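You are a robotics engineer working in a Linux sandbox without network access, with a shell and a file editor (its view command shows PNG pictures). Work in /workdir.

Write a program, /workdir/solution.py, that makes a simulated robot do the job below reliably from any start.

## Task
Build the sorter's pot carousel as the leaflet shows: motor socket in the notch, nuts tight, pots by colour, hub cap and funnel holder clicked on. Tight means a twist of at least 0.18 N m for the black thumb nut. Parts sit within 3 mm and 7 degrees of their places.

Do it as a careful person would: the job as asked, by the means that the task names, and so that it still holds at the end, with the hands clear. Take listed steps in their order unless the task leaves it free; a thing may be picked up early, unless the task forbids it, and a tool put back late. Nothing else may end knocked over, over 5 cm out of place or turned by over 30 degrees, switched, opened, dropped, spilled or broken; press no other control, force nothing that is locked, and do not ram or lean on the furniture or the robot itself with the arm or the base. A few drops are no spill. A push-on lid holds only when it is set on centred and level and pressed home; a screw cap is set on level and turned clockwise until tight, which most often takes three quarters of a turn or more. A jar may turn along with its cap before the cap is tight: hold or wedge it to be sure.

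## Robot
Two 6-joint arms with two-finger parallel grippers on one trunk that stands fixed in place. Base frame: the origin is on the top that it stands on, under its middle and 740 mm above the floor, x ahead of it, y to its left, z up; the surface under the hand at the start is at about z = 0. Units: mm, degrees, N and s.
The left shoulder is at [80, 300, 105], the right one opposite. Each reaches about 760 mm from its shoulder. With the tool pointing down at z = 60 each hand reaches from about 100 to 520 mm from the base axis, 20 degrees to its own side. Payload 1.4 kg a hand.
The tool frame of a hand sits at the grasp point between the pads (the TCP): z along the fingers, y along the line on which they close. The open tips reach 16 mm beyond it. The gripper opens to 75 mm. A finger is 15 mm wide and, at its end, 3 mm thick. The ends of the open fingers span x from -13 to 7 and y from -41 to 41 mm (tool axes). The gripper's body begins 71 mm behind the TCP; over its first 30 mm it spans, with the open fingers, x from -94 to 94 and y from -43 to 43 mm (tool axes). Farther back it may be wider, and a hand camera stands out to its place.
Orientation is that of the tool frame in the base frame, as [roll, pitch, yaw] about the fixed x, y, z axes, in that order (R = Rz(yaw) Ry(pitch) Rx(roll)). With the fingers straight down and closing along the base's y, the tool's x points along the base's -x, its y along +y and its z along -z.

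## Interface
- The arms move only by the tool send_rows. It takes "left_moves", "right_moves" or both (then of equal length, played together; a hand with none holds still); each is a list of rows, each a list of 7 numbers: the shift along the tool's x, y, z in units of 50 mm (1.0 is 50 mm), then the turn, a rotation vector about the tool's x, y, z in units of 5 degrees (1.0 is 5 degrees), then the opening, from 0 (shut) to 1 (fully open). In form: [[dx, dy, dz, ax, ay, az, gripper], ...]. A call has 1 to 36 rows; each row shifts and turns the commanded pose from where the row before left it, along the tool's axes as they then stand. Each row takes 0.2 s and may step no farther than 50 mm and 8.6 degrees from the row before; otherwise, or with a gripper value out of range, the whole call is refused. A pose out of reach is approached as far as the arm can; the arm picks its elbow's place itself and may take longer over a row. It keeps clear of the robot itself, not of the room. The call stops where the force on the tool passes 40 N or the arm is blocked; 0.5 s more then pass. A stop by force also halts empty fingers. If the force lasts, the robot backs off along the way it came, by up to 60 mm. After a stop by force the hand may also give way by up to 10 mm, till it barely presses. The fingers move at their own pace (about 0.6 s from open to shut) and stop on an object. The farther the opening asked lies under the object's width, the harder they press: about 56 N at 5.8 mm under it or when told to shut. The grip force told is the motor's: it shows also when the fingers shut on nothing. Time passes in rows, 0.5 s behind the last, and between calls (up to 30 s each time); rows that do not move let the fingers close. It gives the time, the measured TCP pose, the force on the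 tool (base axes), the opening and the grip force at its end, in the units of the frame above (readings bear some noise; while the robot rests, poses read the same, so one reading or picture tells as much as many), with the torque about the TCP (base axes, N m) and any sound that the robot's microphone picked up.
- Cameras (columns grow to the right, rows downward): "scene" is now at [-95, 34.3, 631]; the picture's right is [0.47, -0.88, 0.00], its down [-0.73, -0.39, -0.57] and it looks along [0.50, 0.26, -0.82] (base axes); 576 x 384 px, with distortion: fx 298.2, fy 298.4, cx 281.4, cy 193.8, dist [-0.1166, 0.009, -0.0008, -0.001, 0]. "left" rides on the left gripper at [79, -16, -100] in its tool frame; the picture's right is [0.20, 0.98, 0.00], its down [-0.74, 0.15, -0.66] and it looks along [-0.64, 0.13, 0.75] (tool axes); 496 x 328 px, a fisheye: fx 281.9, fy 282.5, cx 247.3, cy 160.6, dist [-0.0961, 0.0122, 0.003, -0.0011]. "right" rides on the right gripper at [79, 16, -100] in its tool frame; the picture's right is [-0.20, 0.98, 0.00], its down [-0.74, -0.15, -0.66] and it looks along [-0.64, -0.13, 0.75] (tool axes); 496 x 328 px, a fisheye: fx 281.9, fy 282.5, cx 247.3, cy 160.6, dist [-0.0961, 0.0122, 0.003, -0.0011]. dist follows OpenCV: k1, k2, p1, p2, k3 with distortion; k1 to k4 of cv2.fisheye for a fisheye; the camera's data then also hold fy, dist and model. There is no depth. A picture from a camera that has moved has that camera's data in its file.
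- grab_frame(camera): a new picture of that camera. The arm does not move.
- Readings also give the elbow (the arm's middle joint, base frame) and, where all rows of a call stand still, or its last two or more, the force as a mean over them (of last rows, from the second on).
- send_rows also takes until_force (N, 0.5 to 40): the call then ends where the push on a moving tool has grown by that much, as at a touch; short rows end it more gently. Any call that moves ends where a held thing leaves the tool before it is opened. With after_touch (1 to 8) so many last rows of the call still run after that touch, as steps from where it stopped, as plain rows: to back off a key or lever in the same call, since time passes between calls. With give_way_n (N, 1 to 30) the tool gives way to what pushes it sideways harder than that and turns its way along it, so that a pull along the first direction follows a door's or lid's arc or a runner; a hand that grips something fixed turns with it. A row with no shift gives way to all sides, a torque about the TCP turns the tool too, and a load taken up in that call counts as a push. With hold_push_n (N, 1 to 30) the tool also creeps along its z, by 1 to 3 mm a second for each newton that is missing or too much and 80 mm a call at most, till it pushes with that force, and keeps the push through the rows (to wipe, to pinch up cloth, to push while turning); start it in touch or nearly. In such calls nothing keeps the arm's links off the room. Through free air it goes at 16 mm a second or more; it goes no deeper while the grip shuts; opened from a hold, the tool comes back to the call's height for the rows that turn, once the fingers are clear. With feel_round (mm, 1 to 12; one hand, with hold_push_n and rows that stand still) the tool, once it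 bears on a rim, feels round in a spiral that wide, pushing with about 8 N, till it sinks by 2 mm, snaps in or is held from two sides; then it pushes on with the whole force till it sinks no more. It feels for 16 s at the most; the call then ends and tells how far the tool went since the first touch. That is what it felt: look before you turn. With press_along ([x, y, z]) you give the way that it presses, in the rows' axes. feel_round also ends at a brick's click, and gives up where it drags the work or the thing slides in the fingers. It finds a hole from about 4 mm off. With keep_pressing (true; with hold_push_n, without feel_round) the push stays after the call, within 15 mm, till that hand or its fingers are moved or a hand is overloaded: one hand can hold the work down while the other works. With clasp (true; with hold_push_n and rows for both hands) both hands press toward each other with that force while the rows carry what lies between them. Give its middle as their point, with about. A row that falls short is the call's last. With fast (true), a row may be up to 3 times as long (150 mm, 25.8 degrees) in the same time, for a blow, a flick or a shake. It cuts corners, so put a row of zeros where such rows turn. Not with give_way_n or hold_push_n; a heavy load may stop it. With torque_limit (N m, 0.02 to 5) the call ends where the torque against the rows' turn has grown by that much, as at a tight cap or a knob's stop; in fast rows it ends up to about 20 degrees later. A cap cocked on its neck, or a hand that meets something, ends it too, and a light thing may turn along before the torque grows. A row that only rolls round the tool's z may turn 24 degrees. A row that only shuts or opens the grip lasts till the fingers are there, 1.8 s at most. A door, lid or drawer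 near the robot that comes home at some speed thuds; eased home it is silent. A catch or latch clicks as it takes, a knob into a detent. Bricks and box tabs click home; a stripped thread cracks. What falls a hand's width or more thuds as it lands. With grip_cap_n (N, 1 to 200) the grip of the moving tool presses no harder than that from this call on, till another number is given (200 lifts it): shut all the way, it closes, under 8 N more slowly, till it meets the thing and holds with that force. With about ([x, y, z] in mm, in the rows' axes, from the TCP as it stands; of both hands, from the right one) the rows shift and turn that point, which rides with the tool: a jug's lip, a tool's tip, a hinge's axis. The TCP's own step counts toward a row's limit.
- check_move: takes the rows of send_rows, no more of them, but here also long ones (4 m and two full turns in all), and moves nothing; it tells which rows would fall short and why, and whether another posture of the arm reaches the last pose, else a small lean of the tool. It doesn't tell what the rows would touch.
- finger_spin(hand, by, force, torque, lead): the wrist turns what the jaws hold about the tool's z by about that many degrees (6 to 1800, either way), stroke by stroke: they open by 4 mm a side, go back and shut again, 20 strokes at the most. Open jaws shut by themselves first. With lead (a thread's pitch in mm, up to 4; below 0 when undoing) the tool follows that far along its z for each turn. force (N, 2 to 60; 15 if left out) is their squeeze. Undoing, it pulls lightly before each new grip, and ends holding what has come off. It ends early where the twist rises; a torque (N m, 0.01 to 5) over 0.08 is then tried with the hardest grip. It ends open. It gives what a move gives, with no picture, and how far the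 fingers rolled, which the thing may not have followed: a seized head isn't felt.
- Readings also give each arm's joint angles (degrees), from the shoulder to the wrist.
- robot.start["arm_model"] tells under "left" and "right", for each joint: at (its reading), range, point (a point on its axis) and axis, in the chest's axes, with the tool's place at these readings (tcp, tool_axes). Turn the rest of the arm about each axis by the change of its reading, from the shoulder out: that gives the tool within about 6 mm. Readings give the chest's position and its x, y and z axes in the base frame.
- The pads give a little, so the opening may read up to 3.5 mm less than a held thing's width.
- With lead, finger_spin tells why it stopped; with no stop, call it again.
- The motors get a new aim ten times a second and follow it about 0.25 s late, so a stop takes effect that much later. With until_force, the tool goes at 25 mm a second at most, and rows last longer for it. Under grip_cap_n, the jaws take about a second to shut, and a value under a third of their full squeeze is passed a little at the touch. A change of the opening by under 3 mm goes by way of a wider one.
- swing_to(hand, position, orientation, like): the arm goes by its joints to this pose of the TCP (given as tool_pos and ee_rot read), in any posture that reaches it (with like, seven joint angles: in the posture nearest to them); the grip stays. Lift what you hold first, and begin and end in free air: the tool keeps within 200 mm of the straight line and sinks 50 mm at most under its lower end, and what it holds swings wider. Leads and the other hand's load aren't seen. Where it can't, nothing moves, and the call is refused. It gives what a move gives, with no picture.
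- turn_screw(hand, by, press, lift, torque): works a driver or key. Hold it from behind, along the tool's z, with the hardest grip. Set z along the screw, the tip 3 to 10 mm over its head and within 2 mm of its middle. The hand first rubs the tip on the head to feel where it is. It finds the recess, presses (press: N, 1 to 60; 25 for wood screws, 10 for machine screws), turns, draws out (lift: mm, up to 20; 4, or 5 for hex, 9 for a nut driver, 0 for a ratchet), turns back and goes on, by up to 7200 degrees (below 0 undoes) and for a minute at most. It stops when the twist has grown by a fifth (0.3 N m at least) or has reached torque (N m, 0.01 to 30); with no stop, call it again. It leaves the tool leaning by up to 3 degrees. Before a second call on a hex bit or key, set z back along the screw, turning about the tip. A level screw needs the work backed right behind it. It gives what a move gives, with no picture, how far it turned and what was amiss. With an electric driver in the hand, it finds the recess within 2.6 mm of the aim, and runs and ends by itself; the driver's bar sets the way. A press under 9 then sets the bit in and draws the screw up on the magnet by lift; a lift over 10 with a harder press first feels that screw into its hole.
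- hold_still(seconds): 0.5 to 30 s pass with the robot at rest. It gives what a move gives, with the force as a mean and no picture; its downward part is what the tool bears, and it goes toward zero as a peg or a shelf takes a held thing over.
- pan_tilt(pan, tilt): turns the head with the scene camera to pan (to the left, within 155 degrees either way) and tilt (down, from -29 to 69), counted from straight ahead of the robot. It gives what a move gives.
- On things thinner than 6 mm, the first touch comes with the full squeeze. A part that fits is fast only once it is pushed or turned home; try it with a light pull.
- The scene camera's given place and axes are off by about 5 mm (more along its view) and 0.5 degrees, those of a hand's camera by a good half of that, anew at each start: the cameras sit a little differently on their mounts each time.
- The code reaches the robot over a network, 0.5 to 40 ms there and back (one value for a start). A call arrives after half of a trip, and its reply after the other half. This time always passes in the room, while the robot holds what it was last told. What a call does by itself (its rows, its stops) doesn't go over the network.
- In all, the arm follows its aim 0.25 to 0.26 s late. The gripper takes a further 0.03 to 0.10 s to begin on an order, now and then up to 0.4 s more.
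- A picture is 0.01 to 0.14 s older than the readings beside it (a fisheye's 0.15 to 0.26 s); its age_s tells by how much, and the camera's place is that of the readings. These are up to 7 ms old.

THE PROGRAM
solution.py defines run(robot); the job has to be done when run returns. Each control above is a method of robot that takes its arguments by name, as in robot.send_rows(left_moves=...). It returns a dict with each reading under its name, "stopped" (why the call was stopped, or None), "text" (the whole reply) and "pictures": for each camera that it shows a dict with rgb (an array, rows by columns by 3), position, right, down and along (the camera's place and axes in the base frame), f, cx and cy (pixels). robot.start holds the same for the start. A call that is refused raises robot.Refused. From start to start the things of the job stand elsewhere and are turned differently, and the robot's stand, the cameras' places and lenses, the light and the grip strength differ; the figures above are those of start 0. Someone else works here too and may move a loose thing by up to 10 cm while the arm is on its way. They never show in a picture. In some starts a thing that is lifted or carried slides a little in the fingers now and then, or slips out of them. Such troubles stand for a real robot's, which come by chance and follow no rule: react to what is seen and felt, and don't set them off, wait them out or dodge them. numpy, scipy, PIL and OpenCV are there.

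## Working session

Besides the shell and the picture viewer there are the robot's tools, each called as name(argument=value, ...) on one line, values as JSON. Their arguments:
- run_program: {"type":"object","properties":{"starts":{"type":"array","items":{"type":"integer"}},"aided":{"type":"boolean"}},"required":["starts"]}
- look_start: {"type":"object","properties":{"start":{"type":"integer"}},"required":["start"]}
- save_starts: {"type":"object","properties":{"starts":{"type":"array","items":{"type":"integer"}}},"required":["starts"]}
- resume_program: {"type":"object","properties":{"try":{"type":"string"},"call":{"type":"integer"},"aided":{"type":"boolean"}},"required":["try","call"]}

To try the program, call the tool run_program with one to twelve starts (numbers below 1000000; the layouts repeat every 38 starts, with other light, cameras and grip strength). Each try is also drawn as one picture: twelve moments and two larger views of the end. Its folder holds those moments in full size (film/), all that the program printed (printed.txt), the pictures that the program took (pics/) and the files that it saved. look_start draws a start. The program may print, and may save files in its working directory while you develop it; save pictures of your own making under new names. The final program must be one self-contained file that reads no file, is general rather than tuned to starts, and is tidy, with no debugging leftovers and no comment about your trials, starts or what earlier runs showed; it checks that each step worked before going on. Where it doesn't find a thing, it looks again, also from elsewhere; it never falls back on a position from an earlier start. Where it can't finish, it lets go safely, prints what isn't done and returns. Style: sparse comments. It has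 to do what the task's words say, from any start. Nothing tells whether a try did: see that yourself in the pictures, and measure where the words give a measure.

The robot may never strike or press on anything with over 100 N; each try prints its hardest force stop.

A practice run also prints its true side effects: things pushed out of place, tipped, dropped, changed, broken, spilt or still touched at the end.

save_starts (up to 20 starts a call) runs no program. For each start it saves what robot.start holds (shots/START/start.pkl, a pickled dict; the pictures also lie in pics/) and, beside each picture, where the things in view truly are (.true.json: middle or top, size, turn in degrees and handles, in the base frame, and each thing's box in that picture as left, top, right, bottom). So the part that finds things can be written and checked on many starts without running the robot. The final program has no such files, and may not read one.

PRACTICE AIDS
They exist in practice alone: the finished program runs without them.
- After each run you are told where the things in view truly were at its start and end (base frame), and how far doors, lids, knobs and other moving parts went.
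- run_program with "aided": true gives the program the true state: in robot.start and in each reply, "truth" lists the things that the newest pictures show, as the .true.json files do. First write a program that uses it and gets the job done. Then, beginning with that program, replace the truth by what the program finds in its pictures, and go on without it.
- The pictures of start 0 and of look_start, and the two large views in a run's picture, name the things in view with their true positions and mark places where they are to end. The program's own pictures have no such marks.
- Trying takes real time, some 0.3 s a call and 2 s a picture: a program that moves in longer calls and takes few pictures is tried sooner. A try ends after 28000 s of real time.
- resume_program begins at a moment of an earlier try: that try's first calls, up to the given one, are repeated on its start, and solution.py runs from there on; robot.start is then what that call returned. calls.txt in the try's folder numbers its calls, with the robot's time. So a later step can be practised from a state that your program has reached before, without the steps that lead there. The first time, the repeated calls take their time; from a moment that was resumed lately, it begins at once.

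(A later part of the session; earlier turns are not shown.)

```bash
cd /workdir; cat prog/80_job.py
```

```text
# ---------------------------------------------------------------- picking, placing and the whole job

UP = np.array([0, 0, 1.0])
SEARCH = [(0, 0)] * 2 + [p[:2] for r, n in ((0.8, 4), (1.6, 6)) for p in ring(r, 0, n=n)]
STUD_SEARCH = [(0, 1.0), (0, -1.0), (1.8, 0), (-1.8, 0)] + [p[:2] for p in ring(2.7, 0, n=8)[[1, 5, 3, 7, 0, 4, 2, 6]]]
PUSHES = {'cap': Grip((0, 0, 16), 0, -2), 'holder': Grip((0, 0, 20), 13, -2)}
STEP = 7.5


class Job(Body):
    def __init__(self, robot):
        super().__init__(robot)
        self.done, self.barred, self.stops = [], [], 0
        self.failures = (Trouble, robot.Refused, ValueError, IndexError, cv2.error)

    def approach(self, part, hand, grasp, opening):
        """Brings the open fingers round a part, with a look at each stage. Tells whether it stayed in its place."""
        world = self.world
        self.park(OTHER[hand])
        self.arms[hand].opening = opening
        for back, rise in ((0, 75), (22, 0)):
            self.travel(hand, self.over(hand, world.pose(part) @ grasp, rise, back), settle=not rise)
            if part.parent is not None:
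                self.see_assembly(hand, part)
            elif not self.sight(hand, part):
                return False
        room = Room(world, hand, [part])
        q = room.joints(world.pose(part) @ grasp)
        if part.parent is None and (slack(q) < 0.5 or np.min(room.clearance(q, opening)) < -2):
            return False
        for limit in (1.5, 2.5, 4):
            self.reach(hand, world.pose(part) @ grasp)
            self.look(hand, part)
            miss = norm(untwist(world.between(part, hand)[0] @ inv(grasp))[:3])
            self.trace('round', miss)
            if miss < limit:
                return True
        raise Trouble(f'the fingers do not get round the {part.name}')

    def see_assembly(self, hand, *wanted):
        """Looks at some parts and at the base, which must be in its place if it is in sight."""
        world, base = self.world, self.world.parts['base']
        scores = self.look(hand, base, *wanted)
        built = [part for part in world.family(base) if part in scores]
        if max(scores[part] for part in built) < 0.6 and any(world.in_sight(self.view, part) for part in built):
            raise Lost(base)
        return scores

    def pick(self, part, hand, grip, grasp):
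        world, arm = self.world, self.arms[hand]
        if not self.approach(part, hand, grasp, min(grip.width + SPREAD, 75)):
            return False
        arm.grip(0)
        self.trace('gripped', world.opening[hand], grip.width)
        if not -4.5 < world.opening[hand] - grip.width < 0.3:
            arm.grip(min(grip.width + SPREAD, 75))
            raise Trouble(f'the fingers missed the {part.name}')
        on_rim = sort_of(part) == 'nut' and norm(floor_at(world, self.middle(part))[1]) < 5
        if on_rim and not self.sweep(hand, 0, world.pose(hand) @ rz(np.array([5, 10, 15])), torque_limit=0.35):
            self.back_off(hand)
            raise Trouble(f"the {part.name} is wedged on a tray's rim")
        world.attach(part, hand)
        world.loosen(part, (0.7, 1.5, 0.5, 1.5, 1, 1.5))
        world.centre(part, hand, grip.point)
        self.lift(hand, LIFT)
        self.see_held(hand)
        return True

    def lift(self, hand, rise):
        arm, room, tool = self.arms[hand], Room(self.world, hand), self.world.pose(hand)
        way = room.joints(shift(0, 0, np.linspace(0, rise, 2 + int(rise / 15))) @ tool)
        way = np.clip(arm.q + way[1:] - way[0], LOW + 2, HIGH - 2)
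        if not arm.send(arm.glide(way[np.isfinite(way).all(1)], 0.5), rest=2):
            raise Trouble(f'the {hand} arm was stopped')

    def see_held(self, hand, scores=None):
        """Makes sure of how the held part sits, looking wider if it has slid."""
        part = self.world.held(hand)
        if not (scores or self.look(hand, part))[part]:
            self.trace('slid?')
            self.world.see(self.view, part, 2.5 * SLID)

    def seat(self, part):
        """The part that carries this one, and the place on it."""
        parts, name = self.world.parts, sort_of(part)
        host = parts[{'turntable': 'motor', 'cap': 'turntable', 'pot': 'turntable', 'funnel': 'holder'}.get(name, 'base')]
        seat = inv(SEATS.get(host.name, np.eye(4))) @ SEATS[part.name]
        if name == 'pot':
            seat = rz(-90 * np.round(heading(self.world.between(parts['base'], host)[0]) / 90)) @ seat
        return host, seat

    def ease(self, hand, goals, rise):
        """The cost of setting the held part down at each of these poses."""
        room, part = Room(self.world, hand), self.world.held(hand)
        tool = goals @ inv(self.world.between(hand, part)[0])
        q = [room.joints(T) for T in (tool, shift(0, 0, rise) @ tool, tool @ shift(0, 0, -22))]
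        cost = strain(q[0], 1) + 0.3 * strain(q[1], -4) + 0.1 * strain(q[2], -6)
        for k in range(3):
            ok = np.isfinite(cost)
            if ok.any():
                tips, rest = room.clearance(q[k][ok], min(self.world.opening[hand] + SPREAD, 75))
                cost[ok] += squeeze(np.maximum(tips, 0.3 + np.minimum(tips + 2.5, 0)), rest) * (0.3 if k else 1)
        return cost

    def best_turn(self, part, hand, goal, rise):
        """Of the yaws that look alike, the one that suits the arm best."""
        turns = np.arange(0, 360, 360 // (part.kind.turns or 72))
        cost = self.ease(hand, goal @ rz(turns), rise)
        if not np.isfinite(cost.min()):
            raise Trouble(f'the {part.name} cannot be set down as it is held')
        if sort_of(part) == 'nut':
            cost = cost + 0.2 * sum(np.minimum(np.roll(cost, k), 4) for k in range(1, 13))
        return rz(turns[np.argmin(cost)])

    def set_down(self, part, hand, goal=None):
        """Puts the held part on the table: at the goal, or else wherever that is easiest."""
        world, arm = self.world, self.arms[hand]
        if goal is None:
            poses, _, extra = staging(world, Room(world, hand), part)
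            cost = extra + self.ease(hand, poses, LIFT) + norm(poses[:, :3, 3] - world.pose(part)[:3, 3], axis=1) / 300
            goal = poses[np.argmin(cost)]
        goal = goal @ self.best_turn(part, hand, goal, LIFT)

        def tool(height):
            return shift(0, 0, height) @ goal @ inv(world.between(hand, part)[0])

        self.travel(hand, self.over(hand, tool(10), 30))
        self.see_held(hand)
        self.reach(hand, tool(6), 2.5)
        arm.send(arm.glide([world.joints(hand, tool(-3))], 0.15), rest=2)
        T, doubts = lie(world, part, shift(*world.pose(part)[:2, 3] - goal[:2, 3], 0) @ goal)
        world.put(part, T, doubts * (0.4, 0.4, 1, 1, 1, 0.4))
        self.back_off(hand)
        part.sure &= part.name != 'funnel'
        self.sight(hand, part)

    def back_off(self, hand):
        world, arm = self.world, self.arms[hand]
        arm.opening = min(world.opening[hand] + SPREAD, 75) if arm.opening == 0 else arm.opening
        arm.send([arm.q + arm.sag(arm.q)], rest=4)
        arm.send(arm.glide([self.over(hand, world.pose(hand), 0, 22)], 0.4), rest=2)

    def aligned(self, part, hand, host, seat, height, aside=(0, 0)):
        """The tool pose that has the held part over its seat."""
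        return self.world.pose(host) @ seat @ shift(*aside, height) @ inv(self.world.between(hand, part)[0])

    def misfit(self, part, hand, host, seat):
        """Looks how far the held part is from its seat."""
        self.see_held(hand, self.see_assembly(hand, part, host))
        return untwist(inv(seat) @ self.world.between(host, part)[0])

    def dip(self, hand, tool, depth):
        """Comes to rest just over a tool pose, then sinks softly by the shoulder alone, which keeps the aim."""
        arm, q = self.arms[hand], self.world.joints(hand, tool)
        nod = np.eye(6)[1] / jacobian(hand, q, fk(hand, q)[:3, 3])[2, 1]
        if not arm.settle([q + 5 * nod], 0.4, 0.5):
            raise Trouble(f'the {hand} arm was stopped')
        lead = np.eye(6)[1] * (0.15 + 0.08 * abs(gravity(hand, q, 0)[1]))
        arm.send([arm.aim - k * nod + lead for k in np.linspace(3, 5 + depth, 4)], rest=2)

    def insert(self, part, hand, host, seat):
        """Lowers the held part through each place where it may catch, looking and trying aside until it passes."""
        job, gates = (part, hand, host, seat), GATES[sort_of(part)]
        for rise in (40, 8):
            self.travel(hand, self.over(hand, self.aligned(*job, gates[0] + 6), rise), settle=rise < 10)
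            self.misfit(*job)
        if sort_of(part) == 'nut':
            return self.feel_stud(*job)
        depth = {'holder': 12, 'pot': 6.5}.get(sort_of(part), 8)
        for gate in gates:
            for aside in SEARCH:
                self.dip(hand, self.aligned(*job, gate, aside), depth)
                error = self.misfit(*job)
                self.trace('gate', gate, aside, error)
                if error[2] < gate - min(0.42 * depth, 3.3):
                    break
            else:
                raise Trouble(f'the {part.name} does not go in')
        arm, centred = self.arms[hand], norm(self.world.between(part, hand)[0][:2, 3]) < 25
        arm.send(arm.glide([self.world.joints(hand, self.aligned(*job, 0))], 0.2), rest=1)
        if sort_of(part) not in ('pot', 'funnel'):  # these sit off the middle of what carries them, which a push would tip
            self.press(hand, self.aligned(*job, 0), self.world.pose(host) @ seat, 28 if part.name in PUSHES and centred else 5)

    def feel_stud(self, nut, hand, base, seat):
        """Sets the held nut on its stud with different aims, until the stud draws it to the same spot twice."""
        landings, centre, gate = [], np.zeros(2), GATES['nut'][0]
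        for aside in STUD_SEARCH:
            aim = centre + aside
            self.dip(hand, self.aligned(nut, hand, base, seat, gate, aim), 7.5)
            spot = self.misfit(nut, hand, base, seat)[:3]
            self.trace('gate', gate, aim, spot, centre)
            if 1 < spot[2] < 8.5:
                # The height on the stud is known, so it tells the error along the line of sight.
                landings.append((aim, spot))
                eye = (inv(seat) @ self.world.between(base, self.world.cameras[hand])[0])[:3, 3]
                centre = eye[:2] / eye[2] * (np.median([other[2] for _, other in landings]) - 5.8)
                if norm(spot[:2] - centre) < 2 and any(norm(spot - other) < 0.55 and norm(aim - was) > 1.5 for was, other in landings):
                    return
        raise Trouble(f'the {nut.name} does not go on its stud')

    def press(self, hand, tool, T, most):
        """Bears down at the origin of T, ever harder up to a force or until something clicks."""
        arm, q = self.arms[hand], self.world.joints(hand, tool)
        point = (fk(hand, q) @ inv(tool) @ T)[:3, 3]
        for force in np.linspace(0, most, 1 + int(np.ceil(most / 6)))[1:]:
            if self.world.sound == 'snap' and most > 6 or not arm.send(np.linspace(arm.aim, arm.pushing(q, point, -force * UP), 4)[1:], rest=2):
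                break
            self.trace('press', force, arm.miss(q), self.world.sound)
        arm.send(np.linspace(arm.aim, arm.pushing(q, point, -UP), 4)[1:], rest=1)

    def push_home(self, part):
        """Clicks a part on that sits in its place, with the finger tips or, where they cannot get on top, in their grip."""
        world, push = self.world, PUSHES[part.name]
        grasps = Grasps(part, [push, *part.kind.grips[:2]])
        rooms = [Room(world, hand, [part], parked=True) for hand in world.hands]
        cost = np.array([grasps.costs(room, world.pose(part), 5, least=-3) for room in rooms])
        cost += [0 if grip is push else 8 for grip in grasps.grip]
        if not np.isfinite(cost.min()):
            raise Trouble(f'no hand can press the {part.name} home')
        h, k = np.unravel_index(np.argmin(cost), cost.shape)
        hand, tool = world.hands[h], grasps.pose[k]
        if grasps.grip[k] is push:
            tool = shift(0, 0, 6 * abs(np.sin(np.radians(grasps.lean[k])))) @ tool
            self.approach(part, hand, tool, push.width + 3.0)
        else:
            self.approach(part, hand, tool, grasps.opening[k])
            self.arms[hand].grip(0)
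        world.sound, seat = None, self.seat(part)[1]
        seat = seat @ rz(heading(inv(seat) @ world.between(part.parent, part)[0]))
        self.press(hand, world.pose(part.parent) @ seat @ shift(0, 0, -1) @ tool, world.pose(part) @ shift(*push.point), 28)
        if self.release(part, hand, part.parent, seat) > 0.8 and world.sound != 'snap':
            raise Trouble(f'the {part.name} does not click')

    def release(self, part, hand, host, seat):
        """Lets go and checks, in doubt also from elsewhere, that the part sits in its place. Gives its height over it."""
        world = self.world
        proud = GATES[part.name][0] - 7 if part.name in PUSHES and world.sound != 'snap' else 0
        high, askew, tip = (2.5, 3.6, 4) if sort_of(part) == 'pot' else (4.5 + proud, 6.5, 1.5)
        world.attach(part, host)
        world.loosen(part, (1, 1, 1.5 + proud / 2, tip, tip, 1.5))
        world.tie(host, part, seat, (2, 2, 2 + proud, 3, 3, 3))
        self.back_off(hand)
        eyes = []
        for _ in range(3):
            if eyes:
                hand = self.behold(self.middle(part), lambda eye: np.minimum(norm(eye[:, None] - eyes, axis=2).min(1) / 40, 4), 70)
            seen = self.see_assembly(hand, part)[part]
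            eyes.append(world.pose(world.cameras[hand])[:3, 3])
            error = untwist(inv(seat) @ world.between(host, part)[0])
            self.trace('released', seen, error)
            turn = abs(error[5]) if part.kind.turns else 0
            if seen and norm(error[:2]) < 3 and error[2] < high and max(norm(error[3:5]), turn) < askew:
                world.tie(host, part, seat, (0.6, 0.6, 0.2 + 2 * proud, 0.2, 0.2, 1.2))
                return error[2]
            world.loosen(part, (2, 2, 2, 4, 4, 4))
            world.loosen(world.parts['base'], (2, 2, 0.1, 0.1, 0.1, 2))
        world.attach(part, None)
        raise Trouble(f'the {part.name} does not sit in its place')

    def free_turns(self, nut, hand, tool):
        """Which of these tool poses round a nut, given from its seat, are clear at both ends of its thread."""
        room, free = Room(self.world, hand, [nut], parked=True), np.ones(len(tool), bool)
        for height in (0, 6):
            q = room.joints(self.world.pose(self.world.parts['base']) @ SEATS[nut.name] @ shift(0, 0, height) @ tool)
            free &= np.isfinite(strain(q)) & (slack(q) > 5) & (np.abs(q[:, 4] - 90) < 55)
            for opening in (25, 37):
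                if free.any():
                    tips, rest = room.clearance(q[free], opening)
                    free[free] = (tips > 1.5) & (rest > 5)
        return free

    def stroke(self, nut, hand):
        """The worth of the best clockwise stroke that a hand can make round a nut, and its tool poses from the seat."""
        best = (0.0, None)
        for lean in (0, 6, -6, 12, -12, 18, 24, 30, 36):
            tool = nut.kind.grips[0].pose(np.arange(360, 0, -STEP), lean)
            free = np.tile(self.free_turns(nut, hand, tool), 2)
            runs = [np.argmin(np.r_[free[k:k + 19], False]) for k in range(len(tool))]
            k = int(np.argmax(runs))
            worth = runs[k] * STEP / (1 + abs(lean) / 25)
            if runs[k] > 3 and worth > best[0]:
                best = worth, np.roll(tool, -k, 0)[:runs[k]]
        return best

    def sweep(self, hand, opening, poses, **options):
        """Sets the fingers, then goes through tool poses that lie a step apart."""
        arm, way = self.arms[hand], np.array([self.world.joints(hand, T) for T in poses])
        lead = 0.8 * FRICTION * np.clip(np.diff([arm.q, *way], axis=0) / 0.2, -1, 1)
        first, arm.opening = [arm.aim] * (opening != arm.opening), opening
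        return arm.send(first + [q + arm.sag(q) + d for q, d in zip(way, lead)], rest=1, **options)

    def start_nut(self, nut, hand):
        """Gives a nut that is held on its stud the first turn."""
        world, base = self.world, self.world.parts['base']
        now = inv(SEATS[nut.name]) @ world.between(base, nut)[0]
        tool = rz(heading(now) - STEP * np.arange(1, 13)) @ inv(world.between(hand, nut)[0])
        count = np.argmin(np.r_[self.free_turns(nut, hand, tool), False])
        if count:
            self.sweep(hand, 0, world.pose(base) @ SEATS[nut.name] @ shift(0, 0, now[2, 3] - 2) @ tool[:count])
        self.trace('started', count)

    def whirl(self, hand, poses, most):
        """Quick strokes through the poses and back, up to so many degrees. Gives the degrees, or 0 if it was stopped."""
        arm, span = self.arms[hand], (len(poses) - 1) * STEP
        way = np.array([self.world.joints(hand, T) for T in poses])
        way = np.array([np.interp(np.linspace(0, span, 1 + len(way) // 2), STEP * np.arange(len(way)), q) for q in way.T]).T
        aims, lead = way + [arm.sag(q) for q in way], 0.8 * FRICTION * np.clip(np.gradient(way, axis=0) / 0.4, -1, 1)
        count = int(np.clip(most / span, 1, 17 // len(way)))
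        rows, openings = [*aims + lead, *(aims - lead)[::-1]] * count, [37] + ([21.5] * len(way) + [37] * len(way)) * count
        return count * span * arm.send(rows, 1, openings[:len(rows)], fast=True, torque_limit=0.3)

    def tighten(self, nut):
        """Turns a nut down in strokes, quick ones first, until the twist stops the hand twice in a row."""
        world, base, seat = self.world, self.world.parts['base'], SEATS[nut.name]
        plans = {hand: self.stroke(nut, hand) for hand in world.hands}
        hand = max(plans, key=lambda h: plans[h][0] * (1.4 if h == self.view.camera else 1))
        arm, tool = self.arms[hand], plans[hand][1]
        if tool is None:
            raise Trouble(f'no hand can turn the {nut.name}')
        self.trace('stroke', hand, len(tool) * STEP, plans[hand][0])
        world.attach(nut, base, -heading(world.between(base, nut)[0]))
        self.approach(nut, hand, tool[0], 37)
        stops = 0
        for count in range(45):
            height = max((inv(seat) @ world.between(base, nut)[0])[2, 3], 0)
            poses = world.pose(base) @ seat @ shift(0, 0, height - 0.3) @ tool
            if count % 4 == 3 and not arm.adrift:
                arm.swing(arm.aim)
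            turned = self.whirl(hand, poses, (height - 0.5) * 360) if height > 0.8 and not arm.adrift else None
            if not turned:
                if arm.adrift:
                    self.sweep(hand, 37, poses[:self.nearest(hand, poses) + 1][::-1])
                    arm.swing(arm.aim)
                through = self.sweep(hand, 0, poses[1:], torque_limit=0.25)
                stopped, gripped = not through and 'torque' in str(arm.reply['stopped']), world.opening[hand]
                at = self.nearest(hand, poses)
                turned, stops = at * STEP, (stops + 1) * (stopped and height < 1)
                self.trace('turn', at, height, world.opening[hand], arm.reply[hand + '_ft_torque'])
                self.sweep(hand, 37, poses[:at + 1][::-1] if stops < 2 else poses[at:at + 1])
                if abs(gripped - 24.5) > 3.5:
                    raise Trouble(f'the fingers missed the {nut.name}')
            world.put(nut, seat @ shift(0, 0, max(height - turned / 360, 0)), (0.1, 0.1, 0.3, 0.1, 0.1, 0.1), base)
            world.loosen(base, (1, 1, 0.02, 0.02, 0.02, 1))
            world.loosen(world.parts['plate'], (0.3, 0.3, 0.02, 0.02, 0.02, 0.3))
            if stops == 2:
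                self.back_off(hand)
                self.see_assembly(hand, nut)
                self.trace('tight', untwist(inv(seat) @ world.between(base, nut)[0]))
                return
            if turned > 60 or stops or count % 3 == 0:
                self.see_assembly(hand, nut)
                self.trace('whirled', turned, height, untwist(inv(seat) @ world.between(base, nut)[0])[2], untwist(world.pose(base))[[0, 1, 5]], untwist(inv(tool[0]) @ world.between(nut, hand)[0]))
        raise Trouble(f'the {nut.name} does not get tight')

    def nearest(self, hand, poses):
        return int(np.argmin(norm(poses[:, :3, :3] - self.world.pose(hand)[:3, :3], axis=(1, 2))))

    def advance(self, part):
        """Takes the next step toward having a part mounted. Tells whether it is done."""
        world, base = self.world, self.world.parts['base']
        for thing in (base, part):
            if thing.T is None:
                self.locate(thing)
        host, seat = self.seat(part)
        if part.parent is host:
            (self.tighten if sort_of(part) == 'nut' else self.push_home)(part)
            return True
        if part.parent not in SIDE:
            if not part.sure and part.name in ('motor', 'funnel'):
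                self.inspect(part)
            hand, grip, grasp, stop = next_leg(world, part, world.pose(host) @ seat, self.barred, 5 * 2 ** self.stops)
            self.trace('leg', part.name, hand, stop is not None)
            self.barred.append((hand, world.pose(part) @ grasp))
            if not self.pick(part, hand, grip, grasp):
                self.barred.pop()
                return False
            if stop is not None:
                self.set_down(part, hand, stop)
                self.barred, self.stops = [], self.stops + 1
                return False
        hand = part.parent
        seat = seat @ self.best_turn(part, hand, world.pose(host) @ seat, GATES[sort_of(part)][0] + 6)
        if part.name in PUSHES:
            world.sound = None
        self.insert(part, hand, host, seat)
        if sort_of(part) == 'nut':
            self.start_nut(part, hand)
            seat = seat @ shift(0, 0, 5.5)
        self.release(part, hand, host, seat)
        return sort_of(part) != 'nut' and (world.sound == 'snap' or part.name not in PUSHES)

    def recover(self, trouble):
        """Frees the hands after some trouble, and finds again what is lost."""
        world = self.world
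        for hand in world.hands:
            part, self.arms[hand].bias = world.held(hand), np.zeros(6)
            if part:
                self.lift(hand, 30)
                if not isinstance(trouble, Lost):
                    self.set_down(part, hand)
            elif np.min(Room(world, hand).clearance(self.arms[hand].q, self.spread(hand))) < 8:
                self.back_off(hand)
        if isinstance(trouble, Lost):
            hand = self.view.camera
            self.lift(hand, 50)
            self.look(hand)
            trouble.part.sure = False
            if not find(world, [self.view], trouble.part, self.middle(trouble.part)):
                self.locate(trouble.part)

    def mount(self, part):
        """Works on a part until it is mounted, or gives up with the last trouble."""
        trouble, troubles = None, []
        self.barred, self.stops, self.world.berth = [], 0, 0
        for _ in range(18):
            try:
                if trouble:
                    self.recover(trouble)
                    if troubles.count(str(trouble)) == 2 and part.parent is None and part.T is not None:
                        self.inspect(part)
                    trouble = None
                if self.advance(part):
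                    return
            except self.failures as error:
                self.trace('TROUBLE', error)
                trouble = error
                troubles.append(str(error))
                if 'no grasp' in str(error):
                    self.world.berth = max(self.world.berth - 7, -14)
                if troubles.count(str(error)) > (1 if 'nowhere' in str(error) else 4):
                    break
        raise Trouble(f'the {part.name} could not be mounted ({troubles[-1] if troubles else "it takes too many steps"})')

    def build(self):
        for hand, arm in self.arms.items():
            self.clear_hand(hand)
            if hand in self.world.hands and self.world.pose(hand)[2, 3] < 170:
                arm.swing(arm.q + (0, -6, -10, -3, 0, 0))
        self.survey()
        for name in SEATS:
            self.mark(name)
            self.mount(self.world.parts[name])
            if self.world.sound == 'pop':
                self.mount(self.world.parts['holder' if 'holder' in self.done else 'cap'])
            self.done.append(name)
        self.mark('end')

    def leave(self, hand):
        """Puts down what the hand still holds and takes it out of the way."""
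        part = self.world.held(hand)
        try:
            if part:
                self.set_down(part, hand)
            self.park(hand)
        except self.failures as error:
            print(f'The {hand} hand is not parked: {error}.')


def run(robot):
    job = Job(robot)
    try:
        job.build()
    except job.failures as error:
        print(f'Stopped: {error}.')
    for hand in job.world.hands:
        job.leave(hand)
    missing = [name for name in SEATS if name not in job.done]
    print(f'Not done: {", ".join(missing)}.' if missing else 'The carousel is built.')
```

```bash
cd /workdir; cat prog/50_plan.py prog/60_arm.py
```

```text
# ---------------------------------------------------------------- clearance and paths

def finger_balls():
    rows = np.array([(-72, 3, -85, 3, 27), (-38, 7, -54.5, 2.7, 18), (-11, 7, -30, 1, 7), (4, 7, -16, 0, 4.3), (16, 7, -7, 0, 3)])
    balls = []
    for z in (14.5, 10, 4, -3, -11, -20, -30, -42, -55, -67):
        front, back, inner, outer = (np.interp(z, rows[:, 0], rows[:, k]) for k in range(1, 5))
        r = (outer - inner) / 2
        balls += [(x, inner + r, z, r) for x in np.linspace(back + r, front - r, 3 if z > 12 else 4 if z > 0 else 5)]
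    return np.array(balls + [(-80, 13, -62, 11)])


def solid_balls(solids):
    balls = []
    for *centre, hx, hy, hz, corner in solids:
        r = min(hx, hy, hz, 8)
        axes = [np.linspace(r - h, h - r, 1 + int(np.ceil(2 * (h - r) / 13))) for h in (hx, hy, hz)]
        P = np.stack(np.meshgrid(*axes), -1).reshape(-1, 3)
        if corner:
            P[:, :2] *= np.minimum(1, (hx - r) / (norm(P[:, :2], axis=1, keepdims=True) + 1e-9))
        balls.append(np.c_[P + centre, np.full(len(P), r)])
    return np.vstack(balls)


FINGER_BALLS = finger_balls()
LINK_BALLS = {4: [(0, 0, 0, 46), (-35, 0, 0, 42), (30, 0, 0, 38)], 3: [(0, 0, 0, 48)],
              2: [(0, 0, 0, 52), (-45, 0, 45, 48), (-60, 0, 110, 38), (-60, 0, 175, 38)],
              1: [(0, 0, z, 42) for z in (70, 130, 195)]}
UPPER_ARM = [0, 0, 132, 32, 40, 150, 20]
TYPICAL = np.array([0, 20, 95, 55, 90, 0.0])
PARKED = np.array([-40, -25, 85, 80, 90, 0.0])


def fixed_solids(hand, berth):
    """The mast, the arms' feet and the wall; the robot gives its own parts a wide berth."""
    y = 300 * SIDE[hand]
    return [drum(54 + berth, 0, 800, -20, 0), drum(68 + berth, 0, 50, -20, 0), box(700, 800, -2000, 2000, 0, 900),
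            drum(47 + berth / 2, 0, 150, 60, y), box(22, 98, y - 102, y + 102, 0, 8 + berth / 2),
            drum(62 + berth, 0, 150, 60, -y), box(12 - berth, 108 + berth, -y - 112 - berth, -y + 112 + berth, 0, 18 + berth)]


def hand_balls(hand, opening):
    s, finger = SIDE[hand], FINGER_BALLS + (0, opening / 2, 0, 0)
    body = [(x, y, -83, 14) for x in (-80, -56, -32, -9) for y in (-31, 0, 31)]
    body += [(-44, 0, -122, 40), (-80, 0, -105, 20), (80, -16 * s, -108, 20), (45, -12 * s, -118, 9), (15, -8 * s, -122, 9)]
    return np.vstack([finger, finger * (1, -1, 1, 1), body])


def arm_balls(frames):
    balls = [(apply(frames[k], np.array(b, float)[:, :3]), np.array(b)[:, 3]) for k, b in LINK_BALLS.items()]
    return np.concatenate([b[0] for b in balls], -2), np.concatenate([b[1] for b in balls])


def box_distance(Q, solids):
    """Signed distance of points, given from the solids' middles in their axes."""
    corner = solids[..., 6]
    x, y, z = (np.abs(Q[..., k]) - solids[..., 3 + k] for k in range(3))
    x, y = x + corner, y + corner
    flat = np.sqrt(np.maximum(x, 0) ** 2 + np.maximum(y, 0) ** 2) + np.minimum(np.maximum(x, y), 0) - corner
    return np.sqrt(np.maximum(flat, 0) ** 2 + np.maximum(z, 0) ** 2) + np.minimum(np.maximum(flat, z), 0)


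class Room:
    """What one arm has to keep clear of, as things stand now or once the other arm is parked."""

    def __init__(self, world, hand, without=(), parked=False):
        self.world, self.hand, self.root = world, hand, world.root(hand)
        self.offset = world.true_joints(hand, TYPICAL) - TYPICAL
        things = [(np.eye(4), np.array(fixed_solids(hand, world.berth), float))]
        self.fixed = len(things[0][1])
        things += [(world.pose(p), p.kind.solids) for p in world.known() if p not in without and p.parent != hand]
        self.solids = np.vstack([s for _, s in things]).astype(np.float32)
        self.back = np.array([inv(T @ shift(*s[:3])) for T, solids in things for s in solids], np.float32)
        other = OTHER[hand]
        frames = world.root(other) @ np.array(chain(other, PARKED if parked and other in world.hands else world.true_joints(other)))
        P, r = arm_balls(frames)
        grip = np.array([(-10, 0, -10, 45), (-35, 0, -70, 75), (70, 0, -108, 38)], float)
        self.other = np.vstack([np.c_[P, r], np.c_[apply(frames[6], grip[:, :3]), grip[:, 3]]])

    def joints(self, T):
        return ik(self.hand, inv(self.root) @ T) - self.offset

    def tool(self, q):
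        return self.root @ fk(self.hand, q + self.offset)

    def distance(self, P, among=slice(None), within=60):
        """Distance of points P[group, point] to the nearest solid, where that lies within so many mm."""
        P, back, solids = P.astype(np.float32), self.back[among], self.solids[among]
        middle = P.mean(1)
        near = box_distance(np.einsum('mij,nj->nmi', back[:, :3, :3], middle) + back[:, :3, 3], solids)
        i, m = np.nonzero(near < norm(P - middle[:, None], axis=2).max(1)[:, None] + within)
        out = np.full(P.shape[:2], 200, np.float32)
        if len(i):
            d = box_distance(apply(back[m], P[i]), solids[m, None])
            starts = np.flatnonzero(np.diff(i, prepend=-1))
            out[i[starts]] = np.minimum.reduceat(d, starts)
        return out

    def clearance(self, q, opening, load=None, floor=0.0):
        """The least gaps, at these joint angles, of the finger tips and of all else; load is balls in the tool's axes."""
        frames = [self.root @ T for T in chain(self.hand, np.atleast_2d(q) + self.offset)]
        balls = hand_balls(self.hand, opening)
        tips = balls[:, 2] > 0
        if load is not None:
            balls, tips = np.vstack([balls, load]), np.r_[tips, np.ones(len(load), bool)]
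        P = apply(frames[6], balls[:, :3])
        own = box_distance(apply(inv(frames[1]), P) - UPPER_ARM[:3], np.array(UPPER_ARM)) - 8
        gap = np.minimum(np.minimum(self.distance(P), P[..., 2] - floor), own) - balls[:, 3]
        A, r = arm_balls(frames)
        arm = np.minimum(self.distance(A, slice(self.fixed, None), 80), A[..., 2]) - r
        arm[:, :-3] = np.minimum(arm[:, :-3], self.distance(A[:, :-3], slice(self.fixed), 80) - r[:-3])
        A, r = np.concatenate([A, P[:, ::3]], 1), np.r_[r, balls[::3, 3] + 10]
        other = (norm(A[:, :, None] - self.other[:, :3], axis=3) - self.other[:, 3]).min(2) - r - 15 - self.world.berth
        return gap[:, tips].min(1), np.min([gap[:, ~tips].min(1), arm.min(1), other.min(1)], 0)

    def path(self, start, goal, opening, load, margin):
        """Joint waypoints that keep a margin, which shrinks near the two ends to what these have."""
        ends = np.array([start, goal])
        tips, gaps = self.tool(ends)[:, :3, 3], np.min(self.clearance(ends, opening, load), 0) - 1.5
        rng = np.random.default_rng(0)

        def free(a, b):
            q = a + (b - a) * np.linspace(0, 1, 2 + int(np.abs((b - a) * (1, 1, 1, 0.6, 0.5, 0.4)).max() / 1.5))[:, None]
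            if outreach(q).min() < min(70, outreach(ends).min() - 3) or q[:, 2].min() < min(36, ends[:, 2].min()) - 1:
                return False
            for part in (q[2::5], q):
                if len(part):
                    away = norm(self.tool(part)[:, None, :3, 3] - tips, axis=2)
                    need = np.minimum((gaps + margin / 100 * np.maximum(away - 330 / margin, 0)).min(1), margin)
                    floor = np.clip(0.4 * away.min(1, keepdims=True) - 20, 0, 2 * margin)
                    if np.any(np.min(self.clearance(part, opening, load, floor), 0) < need):
                        return False
            return True

        def lifted(q):
            if rng.random() < 0.5:
                back = shift(0, 0, rng.uniform(20, 110)) @ self.tool(q) @ shift(0, 0, -rng.uniform(0, 50))
                if slack(self.joints(back)) > 2:
                    return self.joints(back)
            step = rng.uniform((-8, -35, -30, -25, -12, -20), (8, 3, 15, 25, 12, 20)) * rng.uniform(0.2, 1.5)
            return np.clip(q + step, LOW + 3, HIGH - 3)

        if gaps[1] < -4:
            return None
        if free(start, goal):
            return [goal]
        trees = [[[start]], [[goal]]]
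        for k in range(500):
            mine, theirs = trees[k % 2], trees[1 - k % 2]
            branch = mine[rng.integers(len(mine)) if k > 40 and k % 5 else 0]
            q = lifted(branch[-1])
            if k > 60 and k % 3 == 0:
                q = q + (theirs[0][0] - q) * rng.uniform(0, 1, 6) * (1, 0, 0, 0, 1, 1)
            if free(branch[-1], q):
                mine.append(branch + [q])
                for twig in sorted(theirs, key=lambda t: norm(t[-1] - q))[:3]:
                    if free(q, twig[-1]):
                        way = (mine[-1] + twig[::-1])[::-1 if k % 2 else 1]
                        for i in range(len(way) - 2, 0, -1):
                            if free(way[i - 1], way[i + 1]):
                                del way[i]
                        return way[1:]
        return None


def strain(q, least=2.5):
    """A cost for postures near a joint's limit, a stretched elbow or a wrist over the shoulder."""
    ease = np.minimum(q - LOW, HIGH - q)
    cost = (np.maximum(9 - ease, 0) ** 2).sum(-1) / 20 + np.maximum(48 - q[..., 2], 0) ** 2 / 90
    cost = cost + (np.maximum(np.abs(q[..., 4] - 90) - 20, 0) / 25) ** 2 + (q[..., 5] / 200) ** 2 + (q[..., 0] / 200) ** 2
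    cost = cost + (np.maximum(100 - outreach(q), 0) / 30) ** 2
    return np.where((slack(q) > least) & (np.abs(q[..., 4] - 90) < 72) & (outreach(q) > 50) & (q[..., 2] > 28 + least), cost, np.inf)


def squeeze(tips, rest):
    """A cost for narrow gaps at the finger tips and elsewhere."""
    cost = np.maximum(4 - tips, 0) ** 2 / 12 + np.maximum(14 - rest, 0) ** 2 / 40
    return np.where((tips > 0.2) & (rest > 1.5), cost, np.inf)


# ---------------------------------------------------------------- grasps and their sequence

SEATS = {'motor': shift(0, 0, 21), 'plate': shift(0, 0, 61), 'first nut': shift(50, 0, 67), 'second nut': shift(-50, 0, 67),
         'turntable': shift(0, 0, 87), 'cap': shift(0, 0, 109),
         **{f'{c} pot': rz(a) @ shift(59, 0, 91) for c, a in COLOURS.items()},
         'holder': shift(112, 0, 171), 'funnel': shift(59, 0, 145.4)}
GATES = {'motor': [13.4], 'plate': [57, 26, 12.4], 'nut': [6.5], 'turntable': [20], 'cap': [9], 'pot': [8.7],
         'holder': [15.3], 'funnel': [32]}
SPREAD, LIFT = 16, 22


class Grasps:
    """All grasps of a part; those that its symmetry makes alike share a family."""

    def __init__(self, part, grips=None):
        grips, period = grips or part.kind.grips, 360 // (part.kind.turns or 24)
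        rows = [(grip, azimuth, lean) for grip in grips for azimuth in grip.azimuths for lean in grip.leans]
        self.grip, self.lean = [row[0] for row in rows], np.array([row[2] for row in rows], float)
        self.pose = np.array([grip.pose(azimuth, lean) for grip, azimuth, lean in rows])
        self.cost = np.minimum(np.abs(self.lean) / 24, 2) ** 2 + np.array([grip.cost for grip in self.grip])
        keys = [(grips.index(grip), azimuth % period, lean) for grip, azimuth, lean in rows]
        self.family = np.unique(keys, axis=0, return_inverse=True)[1].ravel()
        self.opening = np.array([min(grip.width + SPREAD, 75) for grip in self.grip])

    def costs(self, room, T, rise, check=True, least=2.5):
        """The cost of each grasp with the part at T, and at rise mm over it."""
        tool = T[..., None, :, :] @ self.pose
        q = [room.joints(P) for P in (tool, shift(0, 0, rise) @ tool, tool @ shift(0, 0, -22))]
        cost = strain(q[0]) + 0.3 * strain(q[1], least) + 0.1 * strain(q[2], least) + self.cost
        cost = np.where(tool[..., 2, 2] < -0.2, cost, np.inf)
        for k in range(3 if check else 0):
            for opening in np.unique(self.opening):
                ok = np.isfinite(cost) & (self.opening == opening)
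                if ok.any():
                    cost[ok] += squeeze(*room.clearance(q[k][ok], opening)) * (1 if k == 0 else 0.3)
        return cost

    def hidden(self, room, T):
        """Whether something stands between the camera and the part at T, as the hand closes in on it."""
        eyes = (T @ self.pose @ shift(0, 0, -10) @ camera_mount(room.hand))[:, None, :3, 3]
        points = apply(T, np.array([grip.point for grip in self.grip]))[:, None]
        return room.distance(points + (eyes - points) * np.linspace(0.2, 0.9, 14)[:, None], within=5).min(1) < 3

    def pinching(self, room, T):
        """How nearly the finger tips would catch something else, a tray's rim for one, as they close on the part at T."""
        tips, gaps = FINGER_BALLS[FINGER_BALLS[:, 2] > 0], []
        for side in (1, -1):
            for closed in np.linspace(0, SPREAD, 4):
                P = (tips[:, :3] + np.outer((self.opening - closed) / 2, (0, 1, 0))[:, None]) * (1, side, 1)
                gaps.append((room.distance(apply(T @ self.pose, P), within=10) - tips[:, 3]).min(1))
        return ramp(np.min(gaps, 0), 2.5, -1)

    def best(self, cost):
        """The least cost in each family."""
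        order = np.argsort(self.family, kind='stable')
        return np.minimum.reduceat(cost[..., order], np.flatnonzero(np.diff(self.family[order], prepend=-1)), -1)


def cramped(spots):
    """How near spots lie to the mast, where the hands have little room."""
    return ramp(norm(spots - (-20, 0), axis=1), 200, 120)


def staging(world, room, part):
    """Poses to put a part down in on its way, the poses that it then rests in, and what each costs."""
    kind, ys = part.kind, [world.pose(p)[1, 3] for p in world.known() if 'tray' in p.name or p.name == 'base']
    walls = (room.solids[:, 5] != 2) | (room.solids[:, 3] < 100)
    grid = np.mgrid[110:471:10, min(ys) - 120:max(ys) + 120:10].reshape(2, -1).T
    gap = room.distance(np.c_[grid, np.full(len(grid), 8.0)][:, None], walls, 150)[:, 0]
    spots, poses = [], []
    for k in np.argsort(np.abs(grid[:, 1]) / 15 + 30 * cramped(grid) - np.minimum(gap, kind.shape.radius + 25)):
        if gap[k] > kind.shape.points[:, 1].max() + 8 and len(spots) < 22 and all(norm(grid[k] - s) > 50 for s in spots):
            spots.append(grid[k])
    for p in spots:
        for yaw in range(0, 360 // (kind.turns or 24), 15):
            T = resting(kind.shape, shift(*p, 0) @ rz(yaw) @ shift(*-kind.shape.middle), floor_at(world, p)[0])
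            poses.append((T, T, 3.0 if part.name == 'funnel' else 0.0))
        if part.name == 'funnel' and tilt(world.pose(part)) > 30:
            for yaw in range(0, 360, 20):
                lying, tipped = (resting(kind.shape, shift(*p, 0) @ rz(yaw) @ ry(a) @ shift(0, 0, -23), floor_at(world, p)[0])
                                 for a in (73.3, 100))
                poses += [(lying, lying, 1.0), (tipped, lying, 4.0)]
    if not poses:
        raise Trouble(f'there is no room to put the {part.name} down')
    put, get, extra = (np.array(column) for column in zip(*poses))
    balls = solid_balls(kind.solids)
    gap = (room.distance(apply(put, balls[:, :3]), walls) - balls[:, 3]).min(1)
    return put, get, np.where(gap > 5, extra + np.maximum(20 - gap, 0) / 8 + 3 * cramped(put[:, :2, 3]), np.inf)


def next_leg(world, part, goal, barred, toll):
    """The hand, the grasp and the pose to bring the part to next: the goal, or a stop that is worth the toll."""
    grasps, now, rise = Grasps(part), world.pose(part), GATES[sort_of(part)][0] + 6
    rooms = [Room(world, hand, [part], parked=True) for hand in world.hands]
    pick = np.array([grasps.costs(room, now, LIFT) + 4 * grasps.hidden(room, now) for room in rooms])
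    pick += 25 * grasps.pinching(rooms[0], now) ** 2
    for hand, tool in barred:
        alike = norm((now @ grasps.pose - tool)[:, :3, :3], axis=(1, 2)) < 0.4
        pick[world.hands.index(hand), alike] += 3
    first = grasps.best(pick)
    last = grasps.best(np.array([grasps.costs(room, goal, rise) for room in rooms]))
    total, stop = first + last, None
    if total.min() > toll:
        put, get, extra = staging(world, rooms[0], part)
        down, up = (np.stack([grasps.best(grasps.costs(room, T, 20, False)) for room in rooms], 1) for T in (put, get))
        checked = set()
        while True:
            one = (up + last).min((1, 2)) + extra + toll
            onward = (down + one[:, None, None]).min(0)
            two = (up + onward).min((1, 2)) + extra + toll
            ways = first + down + np.minimum(one, two)[:, None, None]
            k = int(np.argmin(ways.min((1, 2))))
            if ways[k].min() >= total.min():
                break
            todo = {k}
            if two[k] < one[k]:
                family = np.unravel_index(np.argmin(up[k] + onward), onward.shape)
                todo.add(int(np.argmin(down[:, family[0], family[1]] + one)))
            if todo <= checked:
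                total, stop = ways[k], put[k]
                break
            for k in todo - checked:
                down[k], up[k] = ([grasps.best(grasps.costs(room, T[k], 20)) for room in rooms] for T in (put, get))
            checked |= todo
    if not np.isfinite(total.min()):
        raise Trouble(f'no grasp brings the {part.name} to its place')
    h, family = np.unravel_index(np.argmin(total), total.shape)
    k = int(np.argmin(np.where(grasps.family == family, pick[h], np.inf)))
    return world.hands[h], grasps.grip[k], grasps.pose[k], stop


# ---------------------------------------------------------------- moving a soft arm

STIFFNESS = np.radians([80, 80, 80, 10, 10, 10])
FRICTION = np.array([0.3, 0.5, 0.6, 0.5, 0.35, 0.5])
ROCKING = (2.0, 2.0, -1.7, -1.7, 1.3, 1.3, -1.0, -1.0, 0.7, 0)


def take_readings(world, reply):
    for hand in SIDE:
        q = np.delete(reply[f'{hand}_joint angles'], 2)
        p = fk(hand, q)[:3, 3]
        J = jacobian(hand, q, p)[:3]
        finer = J.T @ np.linalg.solve(J @ J.T + 2 * np.eye(3), reply[f'{hand}_tool_pos'] - p)
        world.read(hand, q + finer, reply[f'{hand}_opening'])


class Arm:
    """Keeps track of the commanded joint angles (aim), and of how far they have to lead the read ones (sag)."""

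    def __init__(self, robot, world, hand):
        self.robot, self.world, self.hand = robot, world, hand
        self.aim, self.bias, self.opening, self.adrift = self.q, np.zeros(6), 75.0, True
        self.reply = robot.start

    @property
    def q(self):
        return self.world.q[self.hand]

    def sag(self, q):
        part = self.world.held(self.hand)
        return self.bias - (gravity(self.hand, q, part.kind.mass if part else 0) - gravity(self.hand, q, 0)) / STIFFNESS

    def note(self, reply):
        self.reply = reply
        for sound in re.findall('snap|click|pop', ' '.join(re.findall('heard.*', reply['text']))):
            self.world.sound = 'pop' if sound == 'pop' else 'snap'
        if 'would meet' in reply['text']:
            self.world.berth = min(self.world.berth + 8, 24)
        take_readings(self.world, reply)

    def send(self, aims, rest=0, openings=(), **options):
        """One row to each aim, or more where the step is long. Tells whether all rows ran."""
        rows, last, most = [], self.aim, 3.05 if options.get('fast') else 1
        for k, aim in enumerate(np.clip([*aims, *[aims[-1] if len(aims) else last] * rest], LOW + 0.3, HIGH - 0.3)):
            self.opening = openings[k] if k < len(openings) else self.opening
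            step = untwist(inv(fk(self.hand, last)) @ fk(self.hand, aim))
            poses = fk(self.hand, np.linspace(last, aim, 2 + int(max(norm(step[:3]) / 46, norm(step[3:]) / 8) / most)))
            rows += [[*(untwist(D) / (50, 50, 50, 5, 5, 5)).tolist(), self.opening / 75] for D in inv(poses[:-1]) @ poses[1:]]
            last = aim
        for k in range(0, len(rows), 36):
            self.note(self.robot.send_rows(**{f'{self.hand}_moves': rows[k:k + 36]}, **options))
            through = not self.reply['stopped'] and 'short' not in self.reply['text']
            if not through:
                last, self.adrift = self.q + self.sag(self.q), True
                break
        self.aim, part = last, self.world.held(self.hand)
        if part and self.world.opening[self.hand] < 12:
            self.world.attach(part, None)
            raise Lost(part)
        return through

    def glide(self, waypoints, pace=1.0):
        """Aims that take the joints through the waypoints, with a lead for sag and friction."""
        aims, last = [], self.q
        for q in waypoints:
            poses = fk(self.hand, np.linspace(last, q, 9))
            steps = np.array([untwist(D) for D in inv(poses[:-1]) @ poses[1:]])
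            n = 1 + int(8 * max(norm(steps[:, :3], axis=1).max() / 30, norm(steps[:, 3:], axis=1).max() / 5.3) / pace)
            t, lead = np.linspace(0, 1, n + 1)[1:, None], 0.8 * FRICTION * np.clip((q - last) / 0.4, -1, 1)
            aims += [p + self.sag(p) + lead for p in last + (q - last) * (t - 0.07 * np.sin(2 * np.pi * t))]
            last = q
        return aims

    def miss(self, q):
        """The TCP's shift from where it is at these readings."""
        return fk(self.hand, self.q)[:3, 3] - fk(self.hand, q)[:3, 3]

    def settle(self, way, pace=1.0, tolerance=1.5, tries=3):
        """Goes along the waypoints, then rocks the joints ever less so that friction leaves them at the last one."""
        aims, q = self.glide(way, pace), way[-1]
        for _ in range(tries):
            aims += [q + self.sag(q) + k * FRICTION * (1, 1, -1, 1, -1, 1) for k in ROCKING]
            if not self.send(aims, rest=1):
                return False
            aims, lag = [], np.clip(q - self.q, -1, 1)
            self.bias = np.clip(self.bias + lag * np.where(np.abs(lag) > 0.3, 0.8, 0.4), -2, 2)
            if norm(self.miss(q) * (1, 1, 0.5)) < tolerance:
                break
        return True

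    def pushing(self, q, point, force, torque=(0, 0, 0)):
        """The aim that makes a point of the tool bear on something with this force and torque at the readings q."""
        J = jacobian(self.hand, q, point)
        return q + self.sag(q) + (np.degrees(J[:3]).T @ force / 1000 + J[3:].T @ torque) / STIFFNESS

    def grip(self, opening):
        self.opening = opening
        return self.send([], rest=2)

    def swing(self, aim):
        """Sets the aim outright, which makes it known again."""
        T = fk(self.hand, aim)
        try:
            self.note(self.robot.swing_to(hand=self.hand, position=T[:3, 3].tolist(), like=np.insert(aim, 2, 0).tolist(),
                                          orientation=Rotation.from_matrix(T[:3, :3]).as_euler('xyz', degrees=True).tolist()))
        except self.robot.Refused:
            return False
        self.adrift = bool(self.reply['stopped'])
        self.aim = self.q + self.sag(self.q) if self.adrift else aim
        return not self.adrift
```

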